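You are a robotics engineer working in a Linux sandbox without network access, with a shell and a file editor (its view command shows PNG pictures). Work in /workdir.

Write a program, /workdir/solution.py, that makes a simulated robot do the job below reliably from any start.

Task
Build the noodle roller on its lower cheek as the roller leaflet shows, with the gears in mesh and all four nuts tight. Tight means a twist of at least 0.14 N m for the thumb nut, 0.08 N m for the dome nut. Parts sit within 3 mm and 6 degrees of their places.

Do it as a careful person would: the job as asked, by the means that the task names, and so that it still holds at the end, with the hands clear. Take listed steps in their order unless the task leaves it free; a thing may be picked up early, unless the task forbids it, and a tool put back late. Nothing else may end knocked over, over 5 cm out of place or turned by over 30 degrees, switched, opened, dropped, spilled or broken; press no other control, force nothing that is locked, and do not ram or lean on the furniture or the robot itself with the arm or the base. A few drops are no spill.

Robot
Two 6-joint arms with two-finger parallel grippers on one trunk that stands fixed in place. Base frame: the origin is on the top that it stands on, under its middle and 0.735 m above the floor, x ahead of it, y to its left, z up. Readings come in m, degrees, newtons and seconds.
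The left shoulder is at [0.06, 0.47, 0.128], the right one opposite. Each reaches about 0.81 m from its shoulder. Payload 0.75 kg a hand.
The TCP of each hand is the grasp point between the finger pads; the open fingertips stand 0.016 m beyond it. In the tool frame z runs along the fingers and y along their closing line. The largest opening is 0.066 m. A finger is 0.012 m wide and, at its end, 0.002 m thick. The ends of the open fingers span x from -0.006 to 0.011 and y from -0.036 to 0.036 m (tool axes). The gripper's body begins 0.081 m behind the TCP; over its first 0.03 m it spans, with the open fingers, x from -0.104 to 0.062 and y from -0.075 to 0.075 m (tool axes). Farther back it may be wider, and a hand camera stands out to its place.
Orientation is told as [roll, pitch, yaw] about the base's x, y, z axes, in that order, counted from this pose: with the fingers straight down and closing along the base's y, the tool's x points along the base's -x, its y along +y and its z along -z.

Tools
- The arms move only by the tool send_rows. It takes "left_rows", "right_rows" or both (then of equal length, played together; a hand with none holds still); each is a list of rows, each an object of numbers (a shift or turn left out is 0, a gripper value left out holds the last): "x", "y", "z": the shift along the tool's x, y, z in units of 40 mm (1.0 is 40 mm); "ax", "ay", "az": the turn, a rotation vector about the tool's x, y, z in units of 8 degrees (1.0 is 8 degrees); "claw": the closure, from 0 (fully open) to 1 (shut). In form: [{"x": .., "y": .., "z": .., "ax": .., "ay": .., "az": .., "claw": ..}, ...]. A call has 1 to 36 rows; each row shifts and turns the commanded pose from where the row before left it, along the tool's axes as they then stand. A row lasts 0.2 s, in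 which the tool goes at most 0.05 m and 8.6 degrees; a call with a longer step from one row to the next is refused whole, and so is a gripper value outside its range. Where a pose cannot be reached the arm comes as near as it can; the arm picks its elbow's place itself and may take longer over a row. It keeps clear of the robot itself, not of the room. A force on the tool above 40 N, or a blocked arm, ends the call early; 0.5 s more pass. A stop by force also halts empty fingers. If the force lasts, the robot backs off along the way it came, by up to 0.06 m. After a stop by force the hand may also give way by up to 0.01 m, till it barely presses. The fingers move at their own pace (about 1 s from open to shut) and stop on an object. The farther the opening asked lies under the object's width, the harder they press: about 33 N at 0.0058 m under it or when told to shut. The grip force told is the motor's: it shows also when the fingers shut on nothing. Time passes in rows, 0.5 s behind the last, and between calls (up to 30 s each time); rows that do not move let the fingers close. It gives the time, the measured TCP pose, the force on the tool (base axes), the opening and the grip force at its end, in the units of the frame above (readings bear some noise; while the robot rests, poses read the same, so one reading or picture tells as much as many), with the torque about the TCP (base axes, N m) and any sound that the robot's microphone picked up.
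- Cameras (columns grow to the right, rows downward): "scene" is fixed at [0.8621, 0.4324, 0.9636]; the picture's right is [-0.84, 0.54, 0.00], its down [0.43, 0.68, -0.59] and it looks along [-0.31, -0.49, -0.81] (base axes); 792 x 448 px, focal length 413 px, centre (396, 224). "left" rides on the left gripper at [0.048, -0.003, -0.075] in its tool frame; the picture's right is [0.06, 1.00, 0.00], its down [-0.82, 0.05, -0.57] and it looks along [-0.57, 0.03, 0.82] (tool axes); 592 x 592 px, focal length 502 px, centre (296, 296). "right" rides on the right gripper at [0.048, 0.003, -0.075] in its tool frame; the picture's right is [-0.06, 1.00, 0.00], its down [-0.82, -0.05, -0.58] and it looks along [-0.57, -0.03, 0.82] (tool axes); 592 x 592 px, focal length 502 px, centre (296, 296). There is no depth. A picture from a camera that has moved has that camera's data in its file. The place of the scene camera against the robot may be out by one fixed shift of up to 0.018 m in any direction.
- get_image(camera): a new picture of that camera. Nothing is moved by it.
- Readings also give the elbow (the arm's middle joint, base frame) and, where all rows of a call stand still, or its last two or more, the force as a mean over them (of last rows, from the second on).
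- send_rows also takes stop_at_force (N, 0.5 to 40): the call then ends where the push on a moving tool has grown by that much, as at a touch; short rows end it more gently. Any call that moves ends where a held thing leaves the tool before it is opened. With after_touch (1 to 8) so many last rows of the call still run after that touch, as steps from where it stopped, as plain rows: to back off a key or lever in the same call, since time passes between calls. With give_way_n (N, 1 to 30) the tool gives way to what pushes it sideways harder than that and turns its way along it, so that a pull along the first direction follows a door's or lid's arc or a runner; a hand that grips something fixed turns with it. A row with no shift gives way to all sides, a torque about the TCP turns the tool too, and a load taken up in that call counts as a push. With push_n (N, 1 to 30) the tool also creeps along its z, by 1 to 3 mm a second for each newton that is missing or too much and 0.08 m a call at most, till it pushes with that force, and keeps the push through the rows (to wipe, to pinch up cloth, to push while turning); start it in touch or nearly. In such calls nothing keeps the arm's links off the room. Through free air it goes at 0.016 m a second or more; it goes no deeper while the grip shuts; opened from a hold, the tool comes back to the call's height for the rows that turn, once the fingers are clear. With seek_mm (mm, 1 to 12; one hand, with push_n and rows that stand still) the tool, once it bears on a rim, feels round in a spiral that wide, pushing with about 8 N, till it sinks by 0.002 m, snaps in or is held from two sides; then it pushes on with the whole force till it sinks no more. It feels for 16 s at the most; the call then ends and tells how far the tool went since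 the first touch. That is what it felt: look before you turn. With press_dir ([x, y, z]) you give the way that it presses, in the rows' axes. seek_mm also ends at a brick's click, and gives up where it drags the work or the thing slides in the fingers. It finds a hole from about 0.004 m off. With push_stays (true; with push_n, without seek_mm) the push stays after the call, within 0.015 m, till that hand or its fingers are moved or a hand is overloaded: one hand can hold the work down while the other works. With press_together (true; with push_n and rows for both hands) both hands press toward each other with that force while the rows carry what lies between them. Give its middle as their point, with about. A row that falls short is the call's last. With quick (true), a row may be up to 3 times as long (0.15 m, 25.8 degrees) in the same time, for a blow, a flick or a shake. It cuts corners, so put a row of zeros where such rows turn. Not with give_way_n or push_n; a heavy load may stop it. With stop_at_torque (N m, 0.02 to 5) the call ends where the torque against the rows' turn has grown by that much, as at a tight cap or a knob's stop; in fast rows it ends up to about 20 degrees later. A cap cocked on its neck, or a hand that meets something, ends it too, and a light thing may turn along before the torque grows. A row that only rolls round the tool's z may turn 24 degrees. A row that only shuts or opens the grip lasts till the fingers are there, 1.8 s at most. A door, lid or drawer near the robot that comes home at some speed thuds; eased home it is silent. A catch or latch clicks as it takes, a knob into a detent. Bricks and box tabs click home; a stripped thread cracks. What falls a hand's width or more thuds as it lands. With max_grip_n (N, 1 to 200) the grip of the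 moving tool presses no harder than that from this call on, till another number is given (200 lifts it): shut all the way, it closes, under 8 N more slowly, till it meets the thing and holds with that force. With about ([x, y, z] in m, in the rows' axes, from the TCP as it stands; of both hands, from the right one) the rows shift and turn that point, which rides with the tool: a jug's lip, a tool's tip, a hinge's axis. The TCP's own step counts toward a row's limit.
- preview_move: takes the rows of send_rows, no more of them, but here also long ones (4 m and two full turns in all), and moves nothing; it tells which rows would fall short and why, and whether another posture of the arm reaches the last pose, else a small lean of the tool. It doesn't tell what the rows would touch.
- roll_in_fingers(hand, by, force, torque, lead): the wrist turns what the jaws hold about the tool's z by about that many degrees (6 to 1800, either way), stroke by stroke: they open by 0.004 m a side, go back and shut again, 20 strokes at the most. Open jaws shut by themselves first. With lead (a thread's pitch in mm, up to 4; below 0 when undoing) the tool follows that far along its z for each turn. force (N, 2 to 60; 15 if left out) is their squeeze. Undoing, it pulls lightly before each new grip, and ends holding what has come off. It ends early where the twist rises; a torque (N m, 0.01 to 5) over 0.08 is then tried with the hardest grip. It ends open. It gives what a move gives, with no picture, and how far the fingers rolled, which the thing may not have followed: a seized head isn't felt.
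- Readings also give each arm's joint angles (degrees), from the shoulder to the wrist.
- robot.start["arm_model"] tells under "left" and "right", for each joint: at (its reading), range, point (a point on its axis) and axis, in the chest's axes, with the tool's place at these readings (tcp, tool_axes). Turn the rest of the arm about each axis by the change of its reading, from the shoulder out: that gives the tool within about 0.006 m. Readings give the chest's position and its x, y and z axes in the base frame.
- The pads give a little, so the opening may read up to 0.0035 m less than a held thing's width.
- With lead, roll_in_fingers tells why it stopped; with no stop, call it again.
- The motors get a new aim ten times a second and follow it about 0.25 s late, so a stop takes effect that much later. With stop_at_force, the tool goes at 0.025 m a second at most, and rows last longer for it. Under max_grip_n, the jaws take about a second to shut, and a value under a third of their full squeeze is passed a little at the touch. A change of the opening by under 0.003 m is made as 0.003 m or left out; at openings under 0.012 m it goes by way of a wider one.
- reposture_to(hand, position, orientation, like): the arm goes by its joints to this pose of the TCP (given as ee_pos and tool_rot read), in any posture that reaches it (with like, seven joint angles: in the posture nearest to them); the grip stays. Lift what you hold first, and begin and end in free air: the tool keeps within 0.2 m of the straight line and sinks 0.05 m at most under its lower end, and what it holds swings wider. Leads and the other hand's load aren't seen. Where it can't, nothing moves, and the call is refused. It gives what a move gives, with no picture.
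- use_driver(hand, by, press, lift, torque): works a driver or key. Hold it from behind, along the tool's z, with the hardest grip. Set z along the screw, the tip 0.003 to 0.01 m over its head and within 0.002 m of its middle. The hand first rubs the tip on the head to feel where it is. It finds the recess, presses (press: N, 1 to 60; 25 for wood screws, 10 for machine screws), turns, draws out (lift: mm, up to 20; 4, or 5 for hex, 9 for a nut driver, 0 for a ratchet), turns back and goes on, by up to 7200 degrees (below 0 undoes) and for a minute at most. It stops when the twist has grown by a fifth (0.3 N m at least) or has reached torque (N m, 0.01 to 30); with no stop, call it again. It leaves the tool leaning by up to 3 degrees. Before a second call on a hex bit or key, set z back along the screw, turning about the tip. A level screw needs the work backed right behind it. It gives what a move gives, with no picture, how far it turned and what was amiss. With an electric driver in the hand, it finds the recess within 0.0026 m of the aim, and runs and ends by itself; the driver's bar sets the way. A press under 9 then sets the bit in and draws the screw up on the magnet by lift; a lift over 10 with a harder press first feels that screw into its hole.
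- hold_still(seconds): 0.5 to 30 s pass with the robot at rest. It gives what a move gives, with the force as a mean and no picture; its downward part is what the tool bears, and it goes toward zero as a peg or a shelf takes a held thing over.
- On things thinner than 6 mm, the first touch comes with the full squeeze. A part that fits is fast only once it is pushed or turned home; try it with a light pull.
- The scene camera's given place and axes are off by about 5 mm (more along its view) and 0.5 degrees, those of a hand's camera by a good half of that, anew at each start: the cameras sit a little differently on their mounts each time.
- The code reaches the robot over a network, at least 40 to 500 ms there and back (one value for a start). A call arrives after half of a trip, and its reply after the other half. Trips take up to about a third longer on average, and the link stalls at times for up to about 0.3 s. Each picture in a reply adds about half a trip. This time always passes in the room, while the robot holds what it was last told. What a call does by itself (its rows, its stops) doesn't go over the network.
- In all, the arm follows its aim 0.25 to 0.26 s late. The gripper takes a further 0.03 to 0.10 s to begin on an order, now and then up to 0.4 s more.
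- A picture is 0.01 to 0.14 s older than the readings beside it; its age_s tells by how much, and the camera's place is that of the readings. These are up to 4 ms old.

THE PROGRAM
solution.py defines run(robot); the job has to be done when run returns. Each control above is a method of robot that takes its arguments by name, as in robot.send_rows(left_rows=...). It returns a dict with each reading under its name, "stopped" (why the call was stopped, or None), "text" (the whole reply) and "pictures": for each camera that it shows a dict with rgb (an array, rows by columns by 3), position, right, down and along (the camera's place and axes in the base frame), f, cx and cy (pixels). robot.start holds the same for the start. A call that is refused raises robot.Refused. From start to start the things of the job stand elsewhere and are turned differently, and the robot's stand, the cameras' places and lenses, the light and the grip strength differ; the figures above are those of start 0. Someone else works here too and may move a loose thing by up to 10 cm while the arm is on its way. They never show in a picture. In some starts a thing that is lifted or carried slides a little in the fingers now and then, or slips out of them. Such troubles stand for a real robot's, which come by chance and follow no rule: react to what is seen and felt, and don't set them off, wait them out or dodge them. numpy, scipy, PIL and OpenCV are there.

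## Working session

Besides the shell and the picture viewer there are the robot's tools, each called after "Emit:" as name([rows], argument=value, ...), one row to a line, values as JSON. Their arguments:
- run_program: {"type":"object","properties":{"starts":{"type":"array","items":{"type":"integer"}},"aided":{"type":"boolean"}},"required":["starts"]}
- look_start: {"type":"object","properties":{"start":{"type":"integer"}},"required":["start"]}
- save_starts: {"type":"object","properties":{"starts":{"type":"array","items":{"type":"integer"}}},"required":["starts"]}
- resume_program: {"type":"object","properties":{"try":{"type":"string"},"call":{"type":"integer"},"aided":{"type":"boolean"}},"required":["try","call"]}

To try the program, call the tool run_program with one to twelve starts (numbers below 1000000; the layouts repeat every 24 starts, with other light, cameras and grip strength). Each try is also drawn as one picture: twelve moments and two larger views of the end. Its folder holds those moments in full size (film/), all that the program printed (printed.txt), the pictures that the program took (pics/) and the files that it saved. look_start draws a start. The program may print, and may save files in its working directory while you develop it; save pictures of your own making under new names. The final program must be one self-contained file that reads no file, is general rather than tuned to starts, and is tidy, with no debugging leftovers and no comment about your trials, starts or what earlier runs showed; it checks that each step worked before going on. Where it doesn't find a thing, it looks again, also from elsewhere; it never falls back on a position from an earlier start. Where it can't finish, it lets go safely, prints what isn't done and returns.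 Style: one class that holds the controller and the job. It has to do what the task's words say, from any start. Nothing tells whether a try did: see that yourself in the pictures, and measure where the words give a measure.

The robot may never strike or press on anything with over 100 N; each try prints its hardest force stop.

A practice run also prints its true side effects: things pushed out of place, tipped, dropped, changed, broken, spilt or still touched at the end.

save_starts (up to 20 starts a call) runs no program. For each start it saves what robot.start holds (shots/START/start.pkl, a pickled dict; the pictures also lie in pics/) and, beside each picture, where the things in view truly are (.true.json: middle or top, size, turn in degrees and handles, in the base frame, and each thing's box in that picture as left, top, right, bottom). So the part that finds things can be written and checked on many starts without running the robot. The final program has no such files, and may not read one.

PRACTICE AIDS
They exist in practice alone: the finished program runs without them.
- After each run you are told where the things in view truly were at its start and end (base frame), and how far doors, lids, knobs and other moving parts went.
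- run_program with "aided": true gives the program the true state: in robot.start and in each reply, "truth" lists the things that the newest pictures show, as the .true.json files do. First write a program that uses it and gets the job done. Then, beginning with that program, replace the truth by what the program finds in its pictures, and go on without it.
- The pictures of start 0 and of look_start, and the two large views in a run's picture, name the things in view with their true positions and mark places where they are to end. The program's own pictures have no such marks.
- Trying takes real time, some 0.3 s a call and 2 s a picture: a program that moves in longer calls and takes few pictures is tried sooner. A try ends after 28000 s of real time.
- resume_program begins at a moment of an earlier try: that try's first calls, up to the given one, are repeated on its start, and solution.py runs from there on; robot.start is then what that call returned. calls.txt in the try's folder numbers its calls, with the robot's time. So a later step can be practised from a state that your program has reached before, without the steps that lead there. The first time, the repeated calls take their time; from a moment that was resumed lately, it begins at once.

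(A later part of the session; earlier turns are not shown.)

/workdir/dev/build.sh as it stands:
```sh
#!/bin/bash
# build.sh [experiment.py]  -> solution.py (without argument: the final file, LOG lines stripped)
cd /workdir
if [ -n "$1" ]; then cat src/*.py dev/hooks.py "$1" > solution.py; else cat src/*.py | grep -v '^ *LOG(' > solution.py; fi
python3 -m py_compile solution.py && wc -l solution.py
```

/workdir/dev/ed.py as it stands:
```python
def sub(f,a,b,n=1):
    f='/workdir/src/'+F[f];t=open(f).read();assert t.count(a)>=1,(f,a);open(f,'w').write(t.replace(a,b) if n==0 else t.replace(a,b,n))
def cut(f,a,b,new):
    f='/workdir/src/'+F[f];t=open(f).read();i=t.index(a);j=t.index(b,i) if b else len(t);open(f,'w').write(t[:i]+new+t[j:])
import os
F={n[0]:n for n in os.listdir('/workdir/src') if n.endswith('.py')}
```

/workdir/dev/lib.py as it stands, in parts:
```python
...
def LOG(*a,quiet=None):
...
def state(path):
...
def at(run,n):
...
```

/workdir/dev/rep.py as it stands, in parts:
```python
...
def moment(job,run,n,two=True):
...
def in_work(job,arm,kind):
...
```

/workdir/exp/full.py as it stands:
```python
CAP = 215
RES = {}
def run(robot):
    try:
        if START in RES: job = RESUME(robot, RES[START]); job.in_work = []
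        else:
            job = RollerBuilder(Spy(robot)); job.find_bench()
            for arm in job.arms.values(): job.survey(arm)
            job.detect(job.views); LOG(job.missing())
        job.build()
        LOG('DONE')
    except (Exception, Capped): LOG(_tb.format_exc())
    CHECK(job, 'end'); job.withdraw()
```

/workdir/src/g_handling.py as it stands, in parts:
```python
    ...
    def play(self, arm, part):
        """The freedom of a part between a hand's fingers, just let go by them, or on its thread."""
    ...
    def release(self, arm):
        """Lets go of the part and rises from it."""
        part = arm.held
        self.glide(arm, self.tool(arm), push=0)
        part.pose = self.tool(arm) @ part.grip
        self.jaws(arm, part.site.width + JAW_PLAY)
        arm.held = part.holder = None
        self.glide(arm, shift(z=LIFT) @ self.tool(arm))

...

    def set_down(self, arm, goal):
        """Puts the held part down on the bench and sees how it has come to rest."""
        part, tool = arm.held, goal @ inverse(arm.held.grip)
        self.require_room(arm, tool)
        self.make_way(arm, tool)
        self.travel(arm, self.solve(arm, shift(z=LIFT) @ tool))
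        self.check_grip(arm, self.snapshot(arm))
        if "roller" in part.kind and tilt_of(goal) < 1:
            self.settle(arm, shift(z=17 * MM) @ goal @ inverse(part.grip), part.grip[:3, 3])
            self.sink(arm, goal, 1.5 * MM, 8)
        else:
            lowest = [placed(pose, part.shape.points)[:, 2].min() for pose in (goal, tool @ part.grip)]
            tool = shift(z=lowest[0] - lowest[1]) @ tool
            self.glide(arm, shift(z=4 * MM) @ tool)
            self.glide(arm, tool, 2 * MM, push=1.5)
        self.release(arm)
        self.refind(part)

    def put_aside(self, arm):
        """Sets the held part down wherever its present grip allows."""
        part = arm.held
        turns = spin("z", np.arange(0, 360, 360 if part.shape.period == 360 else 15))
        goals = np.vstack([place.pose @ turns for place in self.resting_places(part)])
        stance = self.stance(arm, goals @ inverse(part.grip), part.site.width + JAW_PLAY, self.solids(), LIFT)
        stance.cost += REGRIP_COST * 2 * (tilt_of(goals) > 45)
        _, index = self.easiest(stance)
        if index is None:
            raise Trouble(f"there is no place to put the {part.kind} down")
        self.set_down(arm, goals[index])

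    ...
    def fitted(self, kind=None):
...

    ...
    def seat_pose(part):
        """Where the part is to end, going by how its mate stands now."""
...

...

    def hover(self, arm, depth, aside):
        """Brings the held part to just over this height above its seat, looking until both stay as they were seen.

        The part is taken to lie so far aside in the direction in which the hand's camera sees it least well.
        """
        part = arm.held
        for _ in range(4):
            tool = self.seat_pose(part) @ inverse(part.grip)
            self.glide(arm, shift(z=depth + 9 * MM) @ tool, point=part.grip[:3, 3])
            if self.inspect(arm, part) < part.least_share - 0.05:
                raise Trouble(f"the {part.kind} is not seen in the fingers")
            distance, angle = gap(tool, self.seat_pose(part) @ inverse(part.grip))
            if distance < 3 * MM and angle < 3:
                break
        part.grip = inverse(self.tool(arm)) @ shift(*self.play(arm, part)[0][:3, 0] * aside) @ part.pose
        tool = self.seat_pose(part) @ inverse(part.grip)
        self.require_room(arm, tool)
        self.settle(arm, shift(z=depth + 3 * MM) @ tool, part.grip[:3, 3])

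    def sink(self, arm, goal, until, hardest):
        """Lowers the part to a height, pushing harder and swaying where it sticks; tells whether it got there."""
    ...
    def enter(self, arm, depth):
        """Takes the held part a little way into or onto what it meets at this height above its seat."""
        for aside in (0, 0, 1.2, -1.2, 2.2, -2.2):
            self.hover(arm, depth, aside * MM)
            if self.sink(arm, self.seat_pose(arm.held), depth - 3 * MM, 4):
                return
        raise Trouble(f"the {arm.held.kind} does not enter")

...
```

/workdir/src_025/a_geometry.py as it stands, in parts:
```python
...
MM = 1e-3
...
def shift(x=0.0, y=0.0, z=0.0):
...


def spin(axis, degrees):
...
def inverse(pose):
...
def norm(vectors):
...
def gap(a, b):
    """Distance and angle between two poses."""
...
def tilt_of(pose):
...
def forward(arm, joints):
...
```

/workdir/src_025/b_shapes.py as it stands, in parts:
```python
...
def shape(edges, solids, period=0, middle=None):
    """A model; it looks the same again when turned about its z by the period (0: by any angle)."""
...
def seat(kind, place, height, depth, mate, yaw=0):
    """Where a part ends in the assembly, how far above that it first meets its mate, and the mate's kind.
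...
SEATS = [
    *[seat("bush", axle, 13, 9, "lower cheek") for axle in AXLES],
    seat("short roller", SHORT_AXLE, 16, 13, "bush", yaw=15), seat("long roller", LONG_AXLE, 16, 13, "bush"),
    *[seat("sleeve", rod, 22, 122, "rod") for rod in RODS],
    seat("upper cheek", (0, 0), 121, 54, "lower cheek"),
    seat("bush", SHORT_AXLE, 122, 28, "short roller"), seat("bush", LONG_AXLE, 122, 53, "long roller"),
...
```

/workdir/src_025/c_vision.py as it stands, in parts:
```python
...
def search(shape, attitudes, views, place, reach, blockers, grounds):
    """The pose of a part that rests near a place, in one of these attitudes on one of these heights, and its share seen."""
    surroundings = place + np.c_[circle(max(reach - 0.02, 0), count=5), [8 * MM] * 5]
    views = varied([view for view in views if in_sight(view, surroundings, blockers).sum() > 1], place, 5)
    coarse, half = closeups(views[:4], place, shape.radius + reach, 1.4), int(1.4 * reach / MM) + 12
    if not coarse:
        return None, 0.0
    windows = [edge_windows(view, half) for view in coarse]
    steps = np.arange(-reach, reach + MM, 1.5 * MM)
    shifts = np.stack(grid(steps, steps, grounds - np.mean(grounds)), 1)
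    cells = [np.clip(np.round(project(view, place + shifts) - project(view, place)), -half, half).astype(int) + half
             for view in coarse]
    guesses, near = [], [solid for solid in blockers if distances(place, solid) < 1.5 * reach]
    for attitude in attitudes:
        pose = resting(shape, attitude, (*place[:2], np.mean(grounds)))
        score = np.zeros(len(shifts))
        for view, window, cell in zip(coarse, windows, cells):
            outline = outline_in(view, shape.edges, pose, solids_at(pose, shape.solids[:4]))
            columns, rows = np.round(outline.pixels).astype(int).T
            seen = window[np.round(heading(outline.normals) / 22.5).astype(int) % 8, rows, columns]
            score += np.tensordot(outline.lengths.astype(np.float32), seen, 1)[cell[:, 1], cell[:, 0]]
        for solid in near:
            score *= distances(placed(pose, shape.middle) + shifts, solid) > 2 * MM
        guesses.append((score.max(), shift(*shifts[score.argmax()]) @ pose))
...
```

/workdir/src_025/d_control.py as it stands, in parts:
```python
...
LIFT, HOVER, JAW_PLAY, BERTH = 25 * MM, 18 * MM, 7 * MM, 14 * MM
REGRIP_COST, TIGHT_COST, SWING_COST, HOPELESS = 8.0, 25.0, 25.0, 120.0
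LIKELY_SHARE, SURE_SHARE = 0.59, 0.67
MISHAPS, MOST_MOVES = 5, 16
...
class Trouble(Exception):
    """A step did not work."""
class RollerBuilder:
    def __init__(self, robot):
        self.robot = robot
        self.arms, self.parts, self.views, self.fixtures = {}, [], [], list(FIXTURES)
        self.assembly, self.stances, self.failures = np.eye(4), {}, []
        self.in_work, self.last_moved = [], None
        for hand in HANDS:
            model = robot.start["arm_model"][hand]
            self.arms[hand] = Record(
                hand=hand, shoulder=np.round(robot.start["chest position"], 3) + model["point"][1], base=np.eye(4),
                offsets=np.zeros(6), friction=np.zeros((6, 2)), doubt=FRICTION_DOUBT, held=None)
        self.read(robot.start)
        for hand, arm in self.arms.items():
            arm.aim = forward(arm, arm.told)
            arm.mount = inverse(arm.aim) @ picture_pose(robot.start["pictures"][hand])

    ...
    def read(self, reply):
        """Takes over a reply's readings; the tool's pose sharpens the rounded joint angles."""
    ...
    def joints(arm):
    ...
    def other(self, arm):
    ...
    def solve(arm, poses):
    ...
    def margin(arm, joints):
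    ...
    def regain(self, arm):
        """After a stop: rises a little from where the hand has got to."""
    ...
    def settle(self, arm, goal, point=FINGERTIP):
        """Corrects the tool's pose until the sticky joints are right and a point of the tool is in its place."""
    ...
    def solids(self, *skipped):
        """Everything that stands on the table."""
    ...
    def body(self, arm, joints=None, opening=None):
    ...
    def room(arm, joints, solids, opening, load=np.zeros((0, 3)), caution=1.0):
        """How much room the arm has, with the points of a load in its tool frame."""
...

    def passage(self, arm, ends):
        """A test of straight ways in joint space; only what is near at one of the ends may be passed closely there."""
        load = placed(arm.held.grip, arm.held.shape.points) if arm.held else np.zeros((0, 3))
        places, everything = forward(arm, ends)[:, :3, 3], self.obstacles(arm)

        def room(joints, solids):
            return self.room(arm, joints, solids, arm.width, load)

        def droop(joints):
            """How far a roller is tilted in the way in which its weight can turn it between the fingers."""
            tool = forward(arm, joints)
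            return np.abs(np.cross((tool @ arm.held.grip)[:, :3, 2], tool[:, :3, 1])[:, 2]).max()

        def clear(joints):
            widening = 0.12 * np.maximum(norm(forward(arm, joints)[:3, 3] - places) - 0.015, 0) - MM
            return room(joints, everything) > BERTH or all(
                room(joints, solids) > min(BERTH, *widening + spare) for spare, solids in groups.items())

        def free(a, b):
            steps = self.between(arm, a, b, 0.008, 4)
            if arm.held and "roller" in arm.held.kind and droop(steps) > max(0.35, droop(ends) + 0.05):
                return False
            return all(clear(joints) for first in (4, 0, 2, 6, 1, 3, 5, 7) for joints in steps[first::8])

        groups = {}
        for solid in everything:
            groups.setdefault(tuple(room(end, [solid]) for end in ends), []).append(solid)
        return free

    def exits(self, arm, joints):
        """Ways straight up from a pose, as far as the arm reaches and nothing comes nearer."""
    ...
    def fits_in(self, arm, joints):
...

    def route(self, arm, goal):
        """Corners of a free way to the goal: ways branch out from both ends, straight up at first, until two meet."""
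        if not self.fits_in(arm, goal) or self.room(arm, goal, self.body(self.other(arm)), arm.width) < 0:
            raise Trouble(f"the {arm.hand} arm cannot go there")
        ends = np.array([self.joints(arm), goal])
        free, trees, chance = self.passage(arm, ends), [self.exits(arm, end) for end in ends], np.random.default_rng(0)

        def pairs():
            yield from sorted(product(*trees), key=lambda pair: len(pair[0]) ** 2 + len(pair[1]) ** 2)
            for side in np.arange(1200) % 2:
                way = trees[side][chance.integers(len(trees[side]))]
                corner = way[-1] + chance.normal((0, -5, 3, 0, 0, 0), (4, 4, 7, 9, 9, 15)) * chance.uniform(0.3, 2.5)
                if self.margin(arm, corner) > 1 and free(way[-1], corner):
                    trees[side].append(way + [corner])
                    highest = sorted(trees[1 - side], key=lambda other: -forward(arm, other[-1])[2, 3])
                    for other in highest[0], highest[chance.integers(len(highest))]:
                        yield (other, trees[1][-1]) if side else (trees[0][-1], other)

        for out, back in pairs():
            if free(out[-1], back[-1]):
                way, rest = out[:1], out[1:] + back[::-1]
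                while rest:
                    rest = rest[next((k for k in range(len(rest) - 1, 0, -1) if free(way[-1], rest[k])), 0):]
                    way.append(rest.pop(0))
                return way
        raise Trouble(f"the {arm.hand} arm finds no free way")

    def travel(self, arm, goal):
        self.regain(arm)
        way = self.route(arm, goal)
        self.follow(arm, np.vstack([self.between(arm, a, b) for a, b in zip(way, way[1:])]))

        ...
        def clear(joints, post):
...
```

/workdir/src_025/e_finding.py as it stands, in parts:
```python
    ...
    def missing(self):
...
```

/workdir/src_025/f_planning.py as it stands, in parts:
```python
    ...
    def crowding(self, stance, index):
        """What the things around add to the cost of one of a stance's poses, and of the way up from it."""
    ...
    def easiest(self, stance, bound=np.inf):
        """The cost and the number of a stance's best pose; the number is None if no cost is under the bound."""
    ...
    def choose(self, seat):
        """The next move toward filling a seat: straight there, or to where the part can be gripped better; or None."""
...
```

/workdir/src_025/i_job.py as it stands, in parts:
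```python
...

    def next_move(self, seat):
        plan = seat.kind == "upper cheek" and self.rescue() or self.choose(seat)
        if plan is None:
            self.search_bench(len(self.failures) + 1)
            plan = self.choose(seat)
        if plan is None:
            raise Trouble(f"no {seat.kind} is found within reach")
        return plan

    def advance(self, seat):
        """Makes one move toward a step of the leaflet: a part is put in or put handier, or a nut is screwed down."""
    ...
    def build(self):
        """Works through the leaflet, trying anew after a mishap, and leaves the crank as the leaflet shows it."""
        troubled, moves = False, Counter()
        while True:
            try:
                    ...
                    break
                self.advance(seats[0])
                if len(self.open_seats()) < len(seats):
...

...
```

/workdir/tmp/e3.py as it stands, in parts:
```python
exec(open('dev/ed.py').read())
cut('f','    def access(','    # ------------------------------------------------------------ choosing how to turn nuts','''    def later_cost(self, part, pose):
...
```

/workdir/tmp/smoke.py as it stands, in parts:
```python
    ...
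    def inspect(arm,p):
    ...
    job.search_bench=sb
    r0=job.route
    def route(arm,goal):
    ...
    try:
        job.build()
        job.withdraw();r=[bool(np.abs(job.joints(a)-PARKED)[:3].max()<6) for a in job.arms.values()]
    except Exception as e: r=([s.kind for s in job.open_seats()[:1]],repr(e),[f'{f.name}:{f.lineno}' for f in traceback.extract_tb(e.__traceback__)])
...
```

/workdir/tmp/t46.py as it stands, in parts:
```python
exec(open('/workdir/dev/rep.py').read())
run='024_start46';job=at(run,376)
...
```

```bash
cd /workdir && sed -n '/^def backward/,/^def jacobian/p' src/a_geometry.py | head -60; cat > tmp/t1.py <<'E'
exec(open('/workdir/dev/rep.py').read())
run='025_start49';job=at(run,164);arm,V=moment(job,run,167,False);job.read(job.L[163][2])
p=arm.held;p.seat=SEATS[2];p.mate=min(job.fitted('bush'),key=lambda b:b.home[1,3])
for a in (0,3,6,-3,-6,10,-10):
    way = shift(z=np.linspace(p.seat.depth + HOVER, 0, 4)) @ job.seat_pose(p) @spin('z',a)@ inverse(p.grip);J=job.solve(arm,way)
    print(a,J[0],job.margin(arm,J),[round(job.room(arm,j,job.solids(),arm.width,caution=0)*1e3) for j in J],job.room(arm, J[0], job.body(job.other(arm)), arm.width))
for run,n,m in (('025_start62',168,169),('025_start65',303,304),('025_start60',272,273)):
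    job=at(run,m);arm,V=moment(job,run,n);job.read(job.L[m][2]);p=arm.held;p.pose=job.tool(arm)@p.grip
    def sd(arm,goal):
        tool=goal@inverse(p.grip);J=job.solve(arm,shift(z=LIFT)@tool);print(run,goal[:3,3]*1e3,tilt_of(goal),job.joints(arm),J,[len(job.exits(arm,j)) for j in (job.joints(arm),J)])
    job.set_down=sd;job.failures=[job.tool(arm)];job.put_aside(arm)
E
OMP_NUM_THREADS=1 timeout 550 python3 tmp/t1.py
```

```text
def backward(arm, pose):
    """Joint angles for tool poses in the base frame; out of reach, the elbow comes out straight."""
    side = SIDE[arm.hand]
    wrist = pose[..., :3, 3] - HAND_LENGTH * pose[..., :3, 2] - arm.shoulder
    bend = np.arccos(np.clip((norm(wrist) ** 2 - UPPER_ARM ** 2 - FOREARM ** 2) / (2 * UPPER_ARM * FOREARM), -1, 1))
    lift = np.arctan2(norm(wrist[..., :2]), wrist[..., 2])
    lift = np.degrees(lift - np.arctan2(FOREARM * np.sin(bend), UPPER_ARM + FOREARM * np.cos(bend)))
    swing, bend = heading(wrist), np.degrees(bend)
    rest = np.swapaxes(spin("z", swing) @ spin("y", lift + bend), -1, -2) @ pose
    roll = np.degrees(np.arctan2(rest[..., 2, 1], -rest[..., 2, 0]))
    return np.stack([side * swing, lift - ELBOW_CROOK, bend + ELBOW_CROOK, side * heading(rest[..., :3, 2]),
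                     tilt_of(rest), side * roll], -1)


def joint_margin(joints):
    """How far the joints are from their limits, and the wrist from passing over the shoulder."""
    return np.minimum(np.minimum(joints - JOINT_LOW, JOINT_HIGH - joints).min(-1), 3 * (joints @ (0, 1, 0.5, 0, 0, 0) - 5))


def box_points(low, high, spacing=11):
    """Points over the faces of a box; all in mm."""
    ranges = [np.linspace(a, b, 2 + int((b - a) / spacing)) for a, b in zip(low, high)]
    points = np.stack(grid(*ranges), 1)
    return points[((points == low) | (points == high)).any(1)]


def finger_points():
    """Points over the finger on the +y side of shut jaws, in mm from its tip."""
    points = []
    for back in (0, 3, 6, 10, 15, 21, 28, 37, 48, 59, 69, 80):
        half = 5 + 0.22 * back + 0.0014 * back ** 2 if back < 75 else 20
        for x in np.linspace(-half, half, 3 + int(half / 7)):
            points += [(x, y, -back) for y in (0, min(1 + 0.44 * back, 23))]
    return np.array(points)


FINGER = FINGERTIP + finger_points() * MM
HAND_BODY = np.vstack([
    box_points((-16, -75, -101), (19, 75, -76), 9),
    box_points((19, -35, -106), (35, 35, -95)),
    box_points((-28, -60, -104), (-27, 60, -89), 9),
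    box_points((-26, -30, -215), (26, 30, -101), 15),
    box_points((-68, -17, -135), (-26, 17, -108), 14),
    placed(shift(-85, 0, -105) @ spin("y", 25), box_points((-20, -27, -13), (20, 27, 13))),
    placed(shift(52.5, 0, -84) @ spin("y", -35), box_points((-8, -11, -8), (8, 11, 8))),
]) * MM
HAND_CORNERS = HAND_BODY[ConvexHull(HAND_BODY).vertices]
HAND_MARGIN = np.r_[np.tile(np.clip(0.05 * (FINGERTIP[2] - FINGER[:, 2]), 0, 3 * MM), 2), [4 * MM] * len(HAND_BODY)]
UPPER_ARM_BALLS = placed(shift(z=-UPPER_ARM) @ spin("y", -ELBOW_CROOK), MM * np.array(
    [(0, 0, z) for z in range(120, 240, 20)] + [(x, y, z) for x, z in ((0, 250), (0, 290), (50, 300)) for y in (-22, 22)]))
LIMB_RADII = np.repeat([31, 48, 47, 42], [6, 6, 8, 2]) * MM


def hand_points(opening):
    finger = FINGER + (0, opening / 2, 0)
    return np.vstack([finger, finger * (1, -1, 1), HAND_BODY])


# ---------------------------------------------------------------- solids

0 [  53.1    45.04   36.72  -23.74   82.68 -124.07] [ 9.71 12.69 15.29 17.58] [-4, -2, 0, 1] 0.015
3 [  52.78   43.22   40.07  -22.93   79.97 -126.51] [13.06 15.75 18.13 20.26] [5, 7, 8, 8] 0.015
6 [  52.43   41.64   42.95  -22.05   77.48 -129.14] [15.94 18.42 20.65 22.66] [13, 14, 15, 15] 0.015
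-3 [  53.39   47.18   32.71  -24.5    85.72 -121.86] [ 5.7   9.13 12.03 14.54] [-15, -11, -9, -8] 0.015
-6 [  53.65   49.89   27.57  -25.23   89.27 -119.99] [ 0.55  4.83  8.22 11.06] [-28, -23, -19, -17] 0.015
10 [  51.92   39.82   46.24  -20.76   74.47 -132.9 ] [19.23 21.53 23.6  25.49] [15, 15, 15, 15] 0.015
-10 [  53.95   58.21   11.23  -26.46   98.3  -119.78] [-15.79  -3.32   1.67   5.36] [-44, -37, -34, -31] 0.015
025_start62 [  60.  -290.    14.3] 0.0 [ 48.19  39.37  51.23  26.83  64.31 130.45] [ 43.47  22.07  79.94 -36.37  70.01 -97.46] [4, 8]
025_start65 [  60.  -290.    14.3] 0.0 [ 48.94  40.31  45.71  16.38  73.44 140.57] [ 17.3   17.28  83.72  26.34  71.29 103.84] [3, 8]
025_start60 [  60.  -290.    14.3] 0.0 [  58.21   27.34   74.05  -39.98   54.15 -113.93] [ 34.89  19.53  86.92 -46.28  65.23 -92.15] [7, 8]
```

```bash
cd /workdir && for s in 49 51 53 55 57 59 60 63 64 65 66; do echo -n "$s: "; awk '/CHECK short roller/{f=1} f' runs/025_start$s/log.txt | grep -E ' low |confirm short' | tr -d '[]' | awk '/low/{printf " %s(%.1f,%.1f,%.0f)",($5>0?"p":""),$7,$8,$9} /confirm/{printf " |\n   "}' | head -7; echo; done | grep '(' | cut -c1-170
```

```text
49:  (3.5,-0.2,14) p(0.6,0.7,14) p(2.1,-0.7,14) p(1.8,-1.0,14) |
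    (-0.5,-0.6,8) (-0.4,-0.3,0) |
    (2.2,0.9,15) p(1.4,1.6,15) p(0.4,1.4,15) p(1.3,2.0,14) |
    (-0.8,-0.5,7) (-0.3,0.3,-0) |
51:  (-0.7,0.4,9) (-1.6,-0.9,0) |
    (0.9,0.5,10) (-0.7,-0.3,1) |
    (0.1,0.9,7) (0.4,0.7,0) |
    (3.4,-0.2,14) p(2.4,0.0,14) p(2.2,-0.2,14) p(2.0,-0.9,14) |
    (0.5,0.2,9) (-0.3,0.1,1) |
    (1.3,0.2,12) (0.5,-0.5,4) (1.3,0.1,1) |
53:  (4.8,1.2,14) p(2.1,1.2,15) p(1.7,1.2,14) p(1.6,1.4,14) |
    (2.4,0.0,15) p(-0.6,-0.2,10) (-0.1,-0.6,0) |
    (0.8,-0.4,11) (0.1,-0.8,3) (1.1,0.2,0) |
    (1.5,0.3,10) (-0.7,0.2,0) |
    (0.5,0.2,8) (-0.4,0.2,0) |
    (0.8,0.8,10) (-0.4,0.3,1) |
55:  (0.1,-0.5,9) (-0.1,-0.4,1) |
    (4.5,0.1,14) p(1.4,0.4,14) p(1.5,1.0,14) p(1.7,0.5,13) |
    (2.6,0.2,14) p(0.4,0.3,14) p(2.4,0.8,14) p(1.1,0.8,14) |
57:  (1.1,0.1,10) (0.6,-0.5,2) (-0.3,-0.5,0) |
    (-0.1,0.2,8) (-0.9,-0.4,0) |
    (-0.6,-0.2,8) (-0.5,-1.0,0) |
    (0.0,0.3,9) (-0.6,-0.4,1) |
    (0.6,0.8,9) (-0.4,0.5,1) |
    (0.3,-1.2,8) (1.9,0.0,1) |
59:  (-0.9,-1.8,7) (-0.3,-0.1,0) |
    (3.4,0.8,14) p(2.5,-0.0,13) p(1.8,0.1,13) p(2.5,0.5,13) |
60:  (-0.2,-1.0,9) (0.9,-0.6,1) |
    (-0.0,-0.3,8) (-0.1,0.4,1) |
    (0.6,-0.1,8) (1.1,-0.2,2) (0.6,-0.2,0) |
63:  (0.7,-1.1,8) (0.7,-1.1,0) |
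    (3.2,0.6,14) p(2.0,0.9,14) p(1.9,1.3,14) p(0.5,0.6,13) |
    (-0.8,-0.6,7) (-0.1,0.8,0) |
    (-0.7,-0.0,8) (-0.9,-0.2,0) |
    (-1.5,-0.1,8) (-1.1,-0.7,0) |
    (3.9,1.3,14) p(2.7,0.6,14) p(-1.3,-0.1,14) p(-0.1,0.1,14) |
64:  (1.0,1.1,10) (-0.8,0.0,0) |
    (1.7,1.0,10) (-0.6,-0.1,1) |
    (2.6,0.8,14) p(-0.8,0.4,8) (0.2,0.2,0) |
    (-0.4,0.2,8) (0.7,0.6,1) |
    (-0.2,-0.8,7) (-0.7,-0.4,0) |
    (0.8,0.1,10) (-0.1,-0.1,3) (-1.0,-0.1,-0) |
65:  (3.8,1.1,14) p(0.1,1.5,14) p(0.5,1.1,14) p(0.6,1.6,14) |
    (0.7,0.8,9) (-0.2,0.4,1) |
    (3.6,0.6,14) p(2.0,0.4,14) p(2.3,0.5,14) p(2.0,0.7,14) |
66:  (4.5,-0.4,14) p(0.2,1.1,14) p(0.0,1.1,14) p(0.5,1.1,14) |
```

```bash
cd /workdir && cat > tmp/e.py <<'E'
exec(open('dev/ed.py').read())
sub('g','''            self.settle(arm, shift(z=17 * MM) @ goal @ inverse(part.grip), part.grip[:3, 3])
            self.sink(arm, goal, 1.5 * MM, 8)
''','''            self.rack(arm, goal)
''')
sub('g','''    def set_down(self, arm, goal):''','''    def rack(self, arm, goal):
        """Stands the held roller in its hole of the rack."""
        roller = arm.held
        for aside in ASIDES:
            hole = shift(*self.play(arm, roller)[0][:3, 0] * aside) @ goal
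            self.settle(arm, shift(z=17 * MM) @ hole @ inverse(roller.grip), roller.grip[:3, 3])
            if self.sink(arm, hole, 10 * MM, 2):
                self.sink(arm, hole, 1.5 * MM, 8)
                return
        raise Trouble(f"the {roller.kind} does not enter its rack")

    def set_down(self, arm, goal):''')
sub('g','''        for aside in (0, 0, 1.2, -1.2, 2.2, -2.2):
            self.hover(arm, depth, aside * MM)''','''        for aside in ASIDES:
            self.hover(arm, depth, aside)''')
sub('d','LIKELY_SHARE,','ASIDES = np.array([0, 0, 1.2, -1.2, 2.2, -2.2]) * MM\nLIKELY_SHARE,')
sub('g','''    def hover(self, arm, depth, aside):''','''    def trim(self, arm):
        """Turns the goal of a round part a little if its grip has come out so that the arm would be cramped there."""
        part, turns = arm.held, np.arange(-12, 13, 3)
        if not part.shape.period or "roller" in part.kind:
            tools = self.seat_pose(part) @ spin("z", turns) @ inverse(part.grip)
            stance = self.stance(arm, tools, part.site.width + JAW_PLAY, self.solids(), part.seat.depth + HOVER)
            stance.cost += 1.5 * np.sqrt(np.abs(turns))
            _, index = self.easiest(stance)
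            LOG(quiet=index != 4 and LOG('trim', index is not None and turns[index], stance.crowding.get(4), _))
            if index is not None:
                part.turn = part.turn @ spin("z", turns[index])

    def hover(self, arm, depth, aside):''')
sub('g','''            distance, angle = gap(tool, self.seat''','''            self.trim(arm)
            distance, angle = gap(tool, self.seat''')
sub('g','''        part = arm.held
        way = shift(z=np.linspace''','''        part = arm.held
        self.trim(arm)
        way = shift(z=np.linspace''')
sub('g','''        stance.cost += REGRIP_COST * 2 * (tilt_of(goals) > 45)
''','''        stance.cost += REGRIP_COST * 2 * (tilt_of(goals) > 45) + np.abs(stance.joints - self.joints(arm))[:, 5] / 50
''')
sub('d','''    def passage(self, arm, ends):
        """A test of straight ways in joint space; only what is near at one of the ends may be passed closely there."""''','''    def passage(self, arm, ends, berth):
        """A test of straight ways in joint space; only what is near at one of the ends is given less berth there."""''')
sub('d','''            widening = 0.12 * np.maximum(norm(forward(arm, joints)[:3, 3] - places) - 0.015, 0) - MM
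            return room(joints, everything) > BERTH or all(
                room(joints, solids) > min(BERTH, *widening + spare) for spare, solids in groups.items())
''','''            widening = berth / 0.12 * np.maximum(norm(forward(arm, joints)[:3, 3] - places) - 0.015, 0) - MM
            return room(joints, everything) > berth or all(
                room(joints, solids) > min(berth, *widening + spare) for spare, solids in groups.items())
''')
sub('d','''    def route(self, arm, goal):
        """Corners of a free way to the goal: ways branch out from both ends, straight up at first, until two meet."""
        if not self.fits_in(arm, goal) or self.room(arm, goal, self.body(self.other(arm)), arm.width) < 0:
            raise Trouble(f"the {arm.hand} arm cannot go there")
        ends = np.array([self.joints(arm), goal])
        free, trees, chance = self.passage(arm, ends), [self.exits(arm, end) for end in ends], np.random.default_rng(0)
''','''    def route(self, arm, goal, berth):
        """Corners of a free way to the goal, or None: ways branch out from both ends, straight up at first, until two meet."""
        ends = np.array([self.joints(arm), goal])
        free, trees, chance = self.passage(arm, ends, berth), [self.exits(arm, end) for end in ends], self.chance
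''')
sub('d','np.arange(1200) % 2','np.arange(800) % 2')
sub('d','''        raise Trouble(f"the {arm.hand} arm finds no free way")

    def travel(self, arm, goal):
        self.regain(arm)
        way = self.route(arm, goal)
''','''        return None

    def travel(self, arm, goal):
        self.regain(arm)
        if not self.fits_in(arm, goal) or self.room(arm, goal, self.body(self.other(arm)), arm.width) < 0:
            raise Trouble(f"the {arm.hand} arm cannot go there")
        way = self.route(arm, goal, BERTH) or self.route(arm, goal, 0.6 * BERTH) or self.route(arm, goal, 0.3 * BERTH)
        if way is None:
            raise Trouble(f"the {arm.hand} arm finds no free way")
''')
sub('d','self.in_work, self.last_moved = [], None','self.in_work, self.last_moved, self.chance = [], None, np.random.default_rng(0)')
sub('i','''    def next_move(self, seat):''','''    def first_of(self, seats):
        """The step to do next; the two lower bushes are fitted in the order that is the easier one."""
        def cost(first, second):
            plan = self.choose(first)
            if plan is None:
                return np.inf
            bush, lying = plan.part, plan.part.pose
            bush.pose = bush.home = first.pose
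            sequel = self.choose(second)
            bush.pose, bush.home = lying, None
            LOG('order', plan.cost, sequel and sequel.cost)
            return plan.cost + (sequel.cost if sequel else HOPELESS)

        return seats[1] if len(seats) == len(SEATS) and cost(seats[1], seats[0]) < cost(*seats[:2]) else seats[0]

    def next_move(self, seat):''')
sub('i','self.advance(seats[0])','self.advance(self.first_of(seats))')
E
python3 tmp/e.py; python3 - <<'E'
p='/workdir/tmp/smoke.py';t=open(p).read();i=t.index("    r0=job.route");j=t.index("    try:\n        job.build");open(p,'w').write(t[:i]+t[j:])
E
cat > tmp/t1.py <<'E'
exec(open('/workdir/dev/rep.py').read())
run='025_start49';job=at(run,164);arm,V=moment(job,run,167,False);job.read(job.L[163][2])
p=arm.held;p.seat=SEATS[2];p.mate=min(job.fitted('bush'),key=lambda b:b.home[1,3]);job.failures=[]
t=time.time();job.trim(arm);job.trim(arm);print(time.time()-t)
for run,n,m in (('025_start62',168,169),('025_start65',303,304),('025_start60',272,273),('025_start49',313,314)):
    job=at(run,m);arm,V=moment(job,run,n);p=in_work(job,arm,'short roller');job.chance=np.random.default_rng(0)
    it=iter(V);job.snapshot=lambda a:next(it);job.inspect(arm,p)
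    job.read(job.L[m][2]);p.pose=job.tool(arm)@p.grip
    def sd(arm,goal):
        tool=goal@inverse(p.grip);J=job.solve(arm,shift(z=LIFT)@tool);print(run,job.joints(arm),J)
        for b in (1,.6,.3):
            t=time.time();w=job.route(arm,J,b*BERTH);print('  ',b,w and len(w),time.time()-t)
            if w: break
    job.set_down=sd;job.failures=[job.tool(arm)];job.put_aside(arm)
E
cat > tmp/t2.py <<'E'
exec(open('/workdir/dev/lib.py').read())
O=[];LOG=lambda *a,**k:O.append([x and round(float(x)) for x in a[1:]])
for r in sorted(glob.glob('/workdir/runs/025_*')):
    run=r.split('/')[-1];f=min(glob.glob(f'{r}/state_*.pk'),key=lambda f:int(f[:-3].rsplit('_',1)[1]));job=state(f[14:-3]);job.failures=[];t=time.time();O.clear()
    job.first_of(list(SEATS));print(run,O,round(time.time()-t),dict(job.missing()),flush=True)
E
export OMP_NUM_THREADS=1; (timeout 550 python3 tmp/t2.py > tmp/o0.txt 2>&1) & timeout 550 python3 tmp/t1.py 2>&1 | cut -c1-200; wait; cat tmp/o0.txt
```

```text
trim 6 inf 5.589535886003867
0.011384725570678711
grip short roller [ 0.37  0.04 -0.37 -0.1   0.17 -0.65] 0.79 0.0115
see [-0.3  -0.   -0.76  0.11 -0.17  0.58] 0.86 A [ 0.03 -0.11  0.03 -0.3  -0.22  0.21] O [-0.51 -0.2   0.61] M [ 0.1 -0. ]
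025_start62 [ 48.19  39.37  51.23  26.83  64.31 130.45] [ 20.85  13.04  93.62  31.06  49.33 122.99]
   1 4 0.30859971046447754
grip short roller [ 0.53  0.24 -1.12  0.01  0.16  0.56] 0.69 0.0112
see [-0.19 -0.12 -1.27  0.03 -0.37 -0.72] 0.74 A [ 0.11 -0.06  0.04 -1.45 -0.16 -0.05] O [-0.8   0.07 -0.57] M [ 0.02 -0.21]
025_start65 [ 48.94  40.31  45.71  16.38  73.44 140.57] [ 20.89  10.47  93.44  19.71  56.77 133.93]
   1 4 0.25279855728149414
grip short roller [-0.05  0.25  0.78  0.41  0.1   2.3 ] 0.73 0.0112
see [ 0.13 -0.09  0.75 -0.2  -0.06 -0.98] 0.80 A [ 0.05  0.07  0.1  -0.32 -0.03  0.12] O [-0.36  0.51 -0.73] M [-0.04 -0.12]
025_start60 [  58.21   27.34   74.05  -39.98   54.15 -113.93] [  32.72   13.99   95.45  -45.98   52.32 -101.68]
   1 4 0.35611772537231445
grip short roller [-0.29 -0.09 -0.56  0.06  0.    0.13] 0.83 0.0114
see [ 0.06  0.05 -0.06 -0.02  0.01 -0.1 ] 0.84 A [ 0.08 -0.15 -0.38 -0.38  0.8  -0.37] O [-0.4   0.66  0.16] M [ 0.02 -0.13]
025_start49 [ 36.93  35.35  58.13  27.33  63.05 128.71] [  8.18  13.59  92.86  31.34  50.66 121.12]
   1 4 0.32973527908325195
025_start49 [[10, None], [13, 11]] 67 {}
025_start51 [[3, 16], [4, 11]] 51 {}
025_start53 [[3, 6], [3, 8]] 15 {}
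025_start55 [[4, 6], [4, 10]] 25 {}
025_start57 [[4, 6], [4, 5]] 35 {}
025_start59 [[3, 6], [3, 5]] 44 {}
025_start60 [[6, 23], [6, 11]] 47 {}
025_start62 [[4, 4], [4, 6]] 58 {}
025_start63 [[4, 6], [4, 11]] 34 {}
025_start64 [[5, 19], [5, 12]] 12 {}
025_start65 [[11, 13], [13, 11]] 35 {}
025_start66 [[3, 12], [3, 14]] 27 {}
```

```bash
cd /workdir && sed -e 's/^    try:$/    MISHAPS=3;h0=job.hover;once=set()\n    def hover(arm,*a):\n        h0(arm,*a)\n        if arm.held.kind not in once: once.add(arm.held.kind);raise Trouble("test "+arm.held.kind)\n    job.hover=hover;job.refind=lambda p:0\n    try:/' tmp/smoke.py > tmp/smoke2.py; export OMP_NUM_THREADS=1; (L=TROUBLE,trim timeout 570 python3 tmp/smoke2.py 14 > tmp/o0.txt 2>&1) & L=TROUBLE,trim,aside timeout 570 python3 tmp/smoke.py 1 2>&1 | cut -c1-200 | head -20; wait; head -40 tmp/o0.txt | cut -c1-200
```

```text
   aside -40 94.17885468481018
1 [True, True] calls 609 sim 1434s cpu 284s
   TROUBLE test bush
   TROUBLE test short roller
   TROUBLE test long roller
   TROUBLE test sleeve
   TROUBLE test upper cheek
   TROUBLE test thumb nut
   TROUBLE test gear
   TROUBLE test crank
   TROUBLE test dome nut
14 [True, True] calls 668 sim 1484s cpu 286s
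```

```bash
cd /workdir && rm -rf src_026; cp -r src src_026; dev/build.sh exp/full.py
```

```text
2563 solution.py
```

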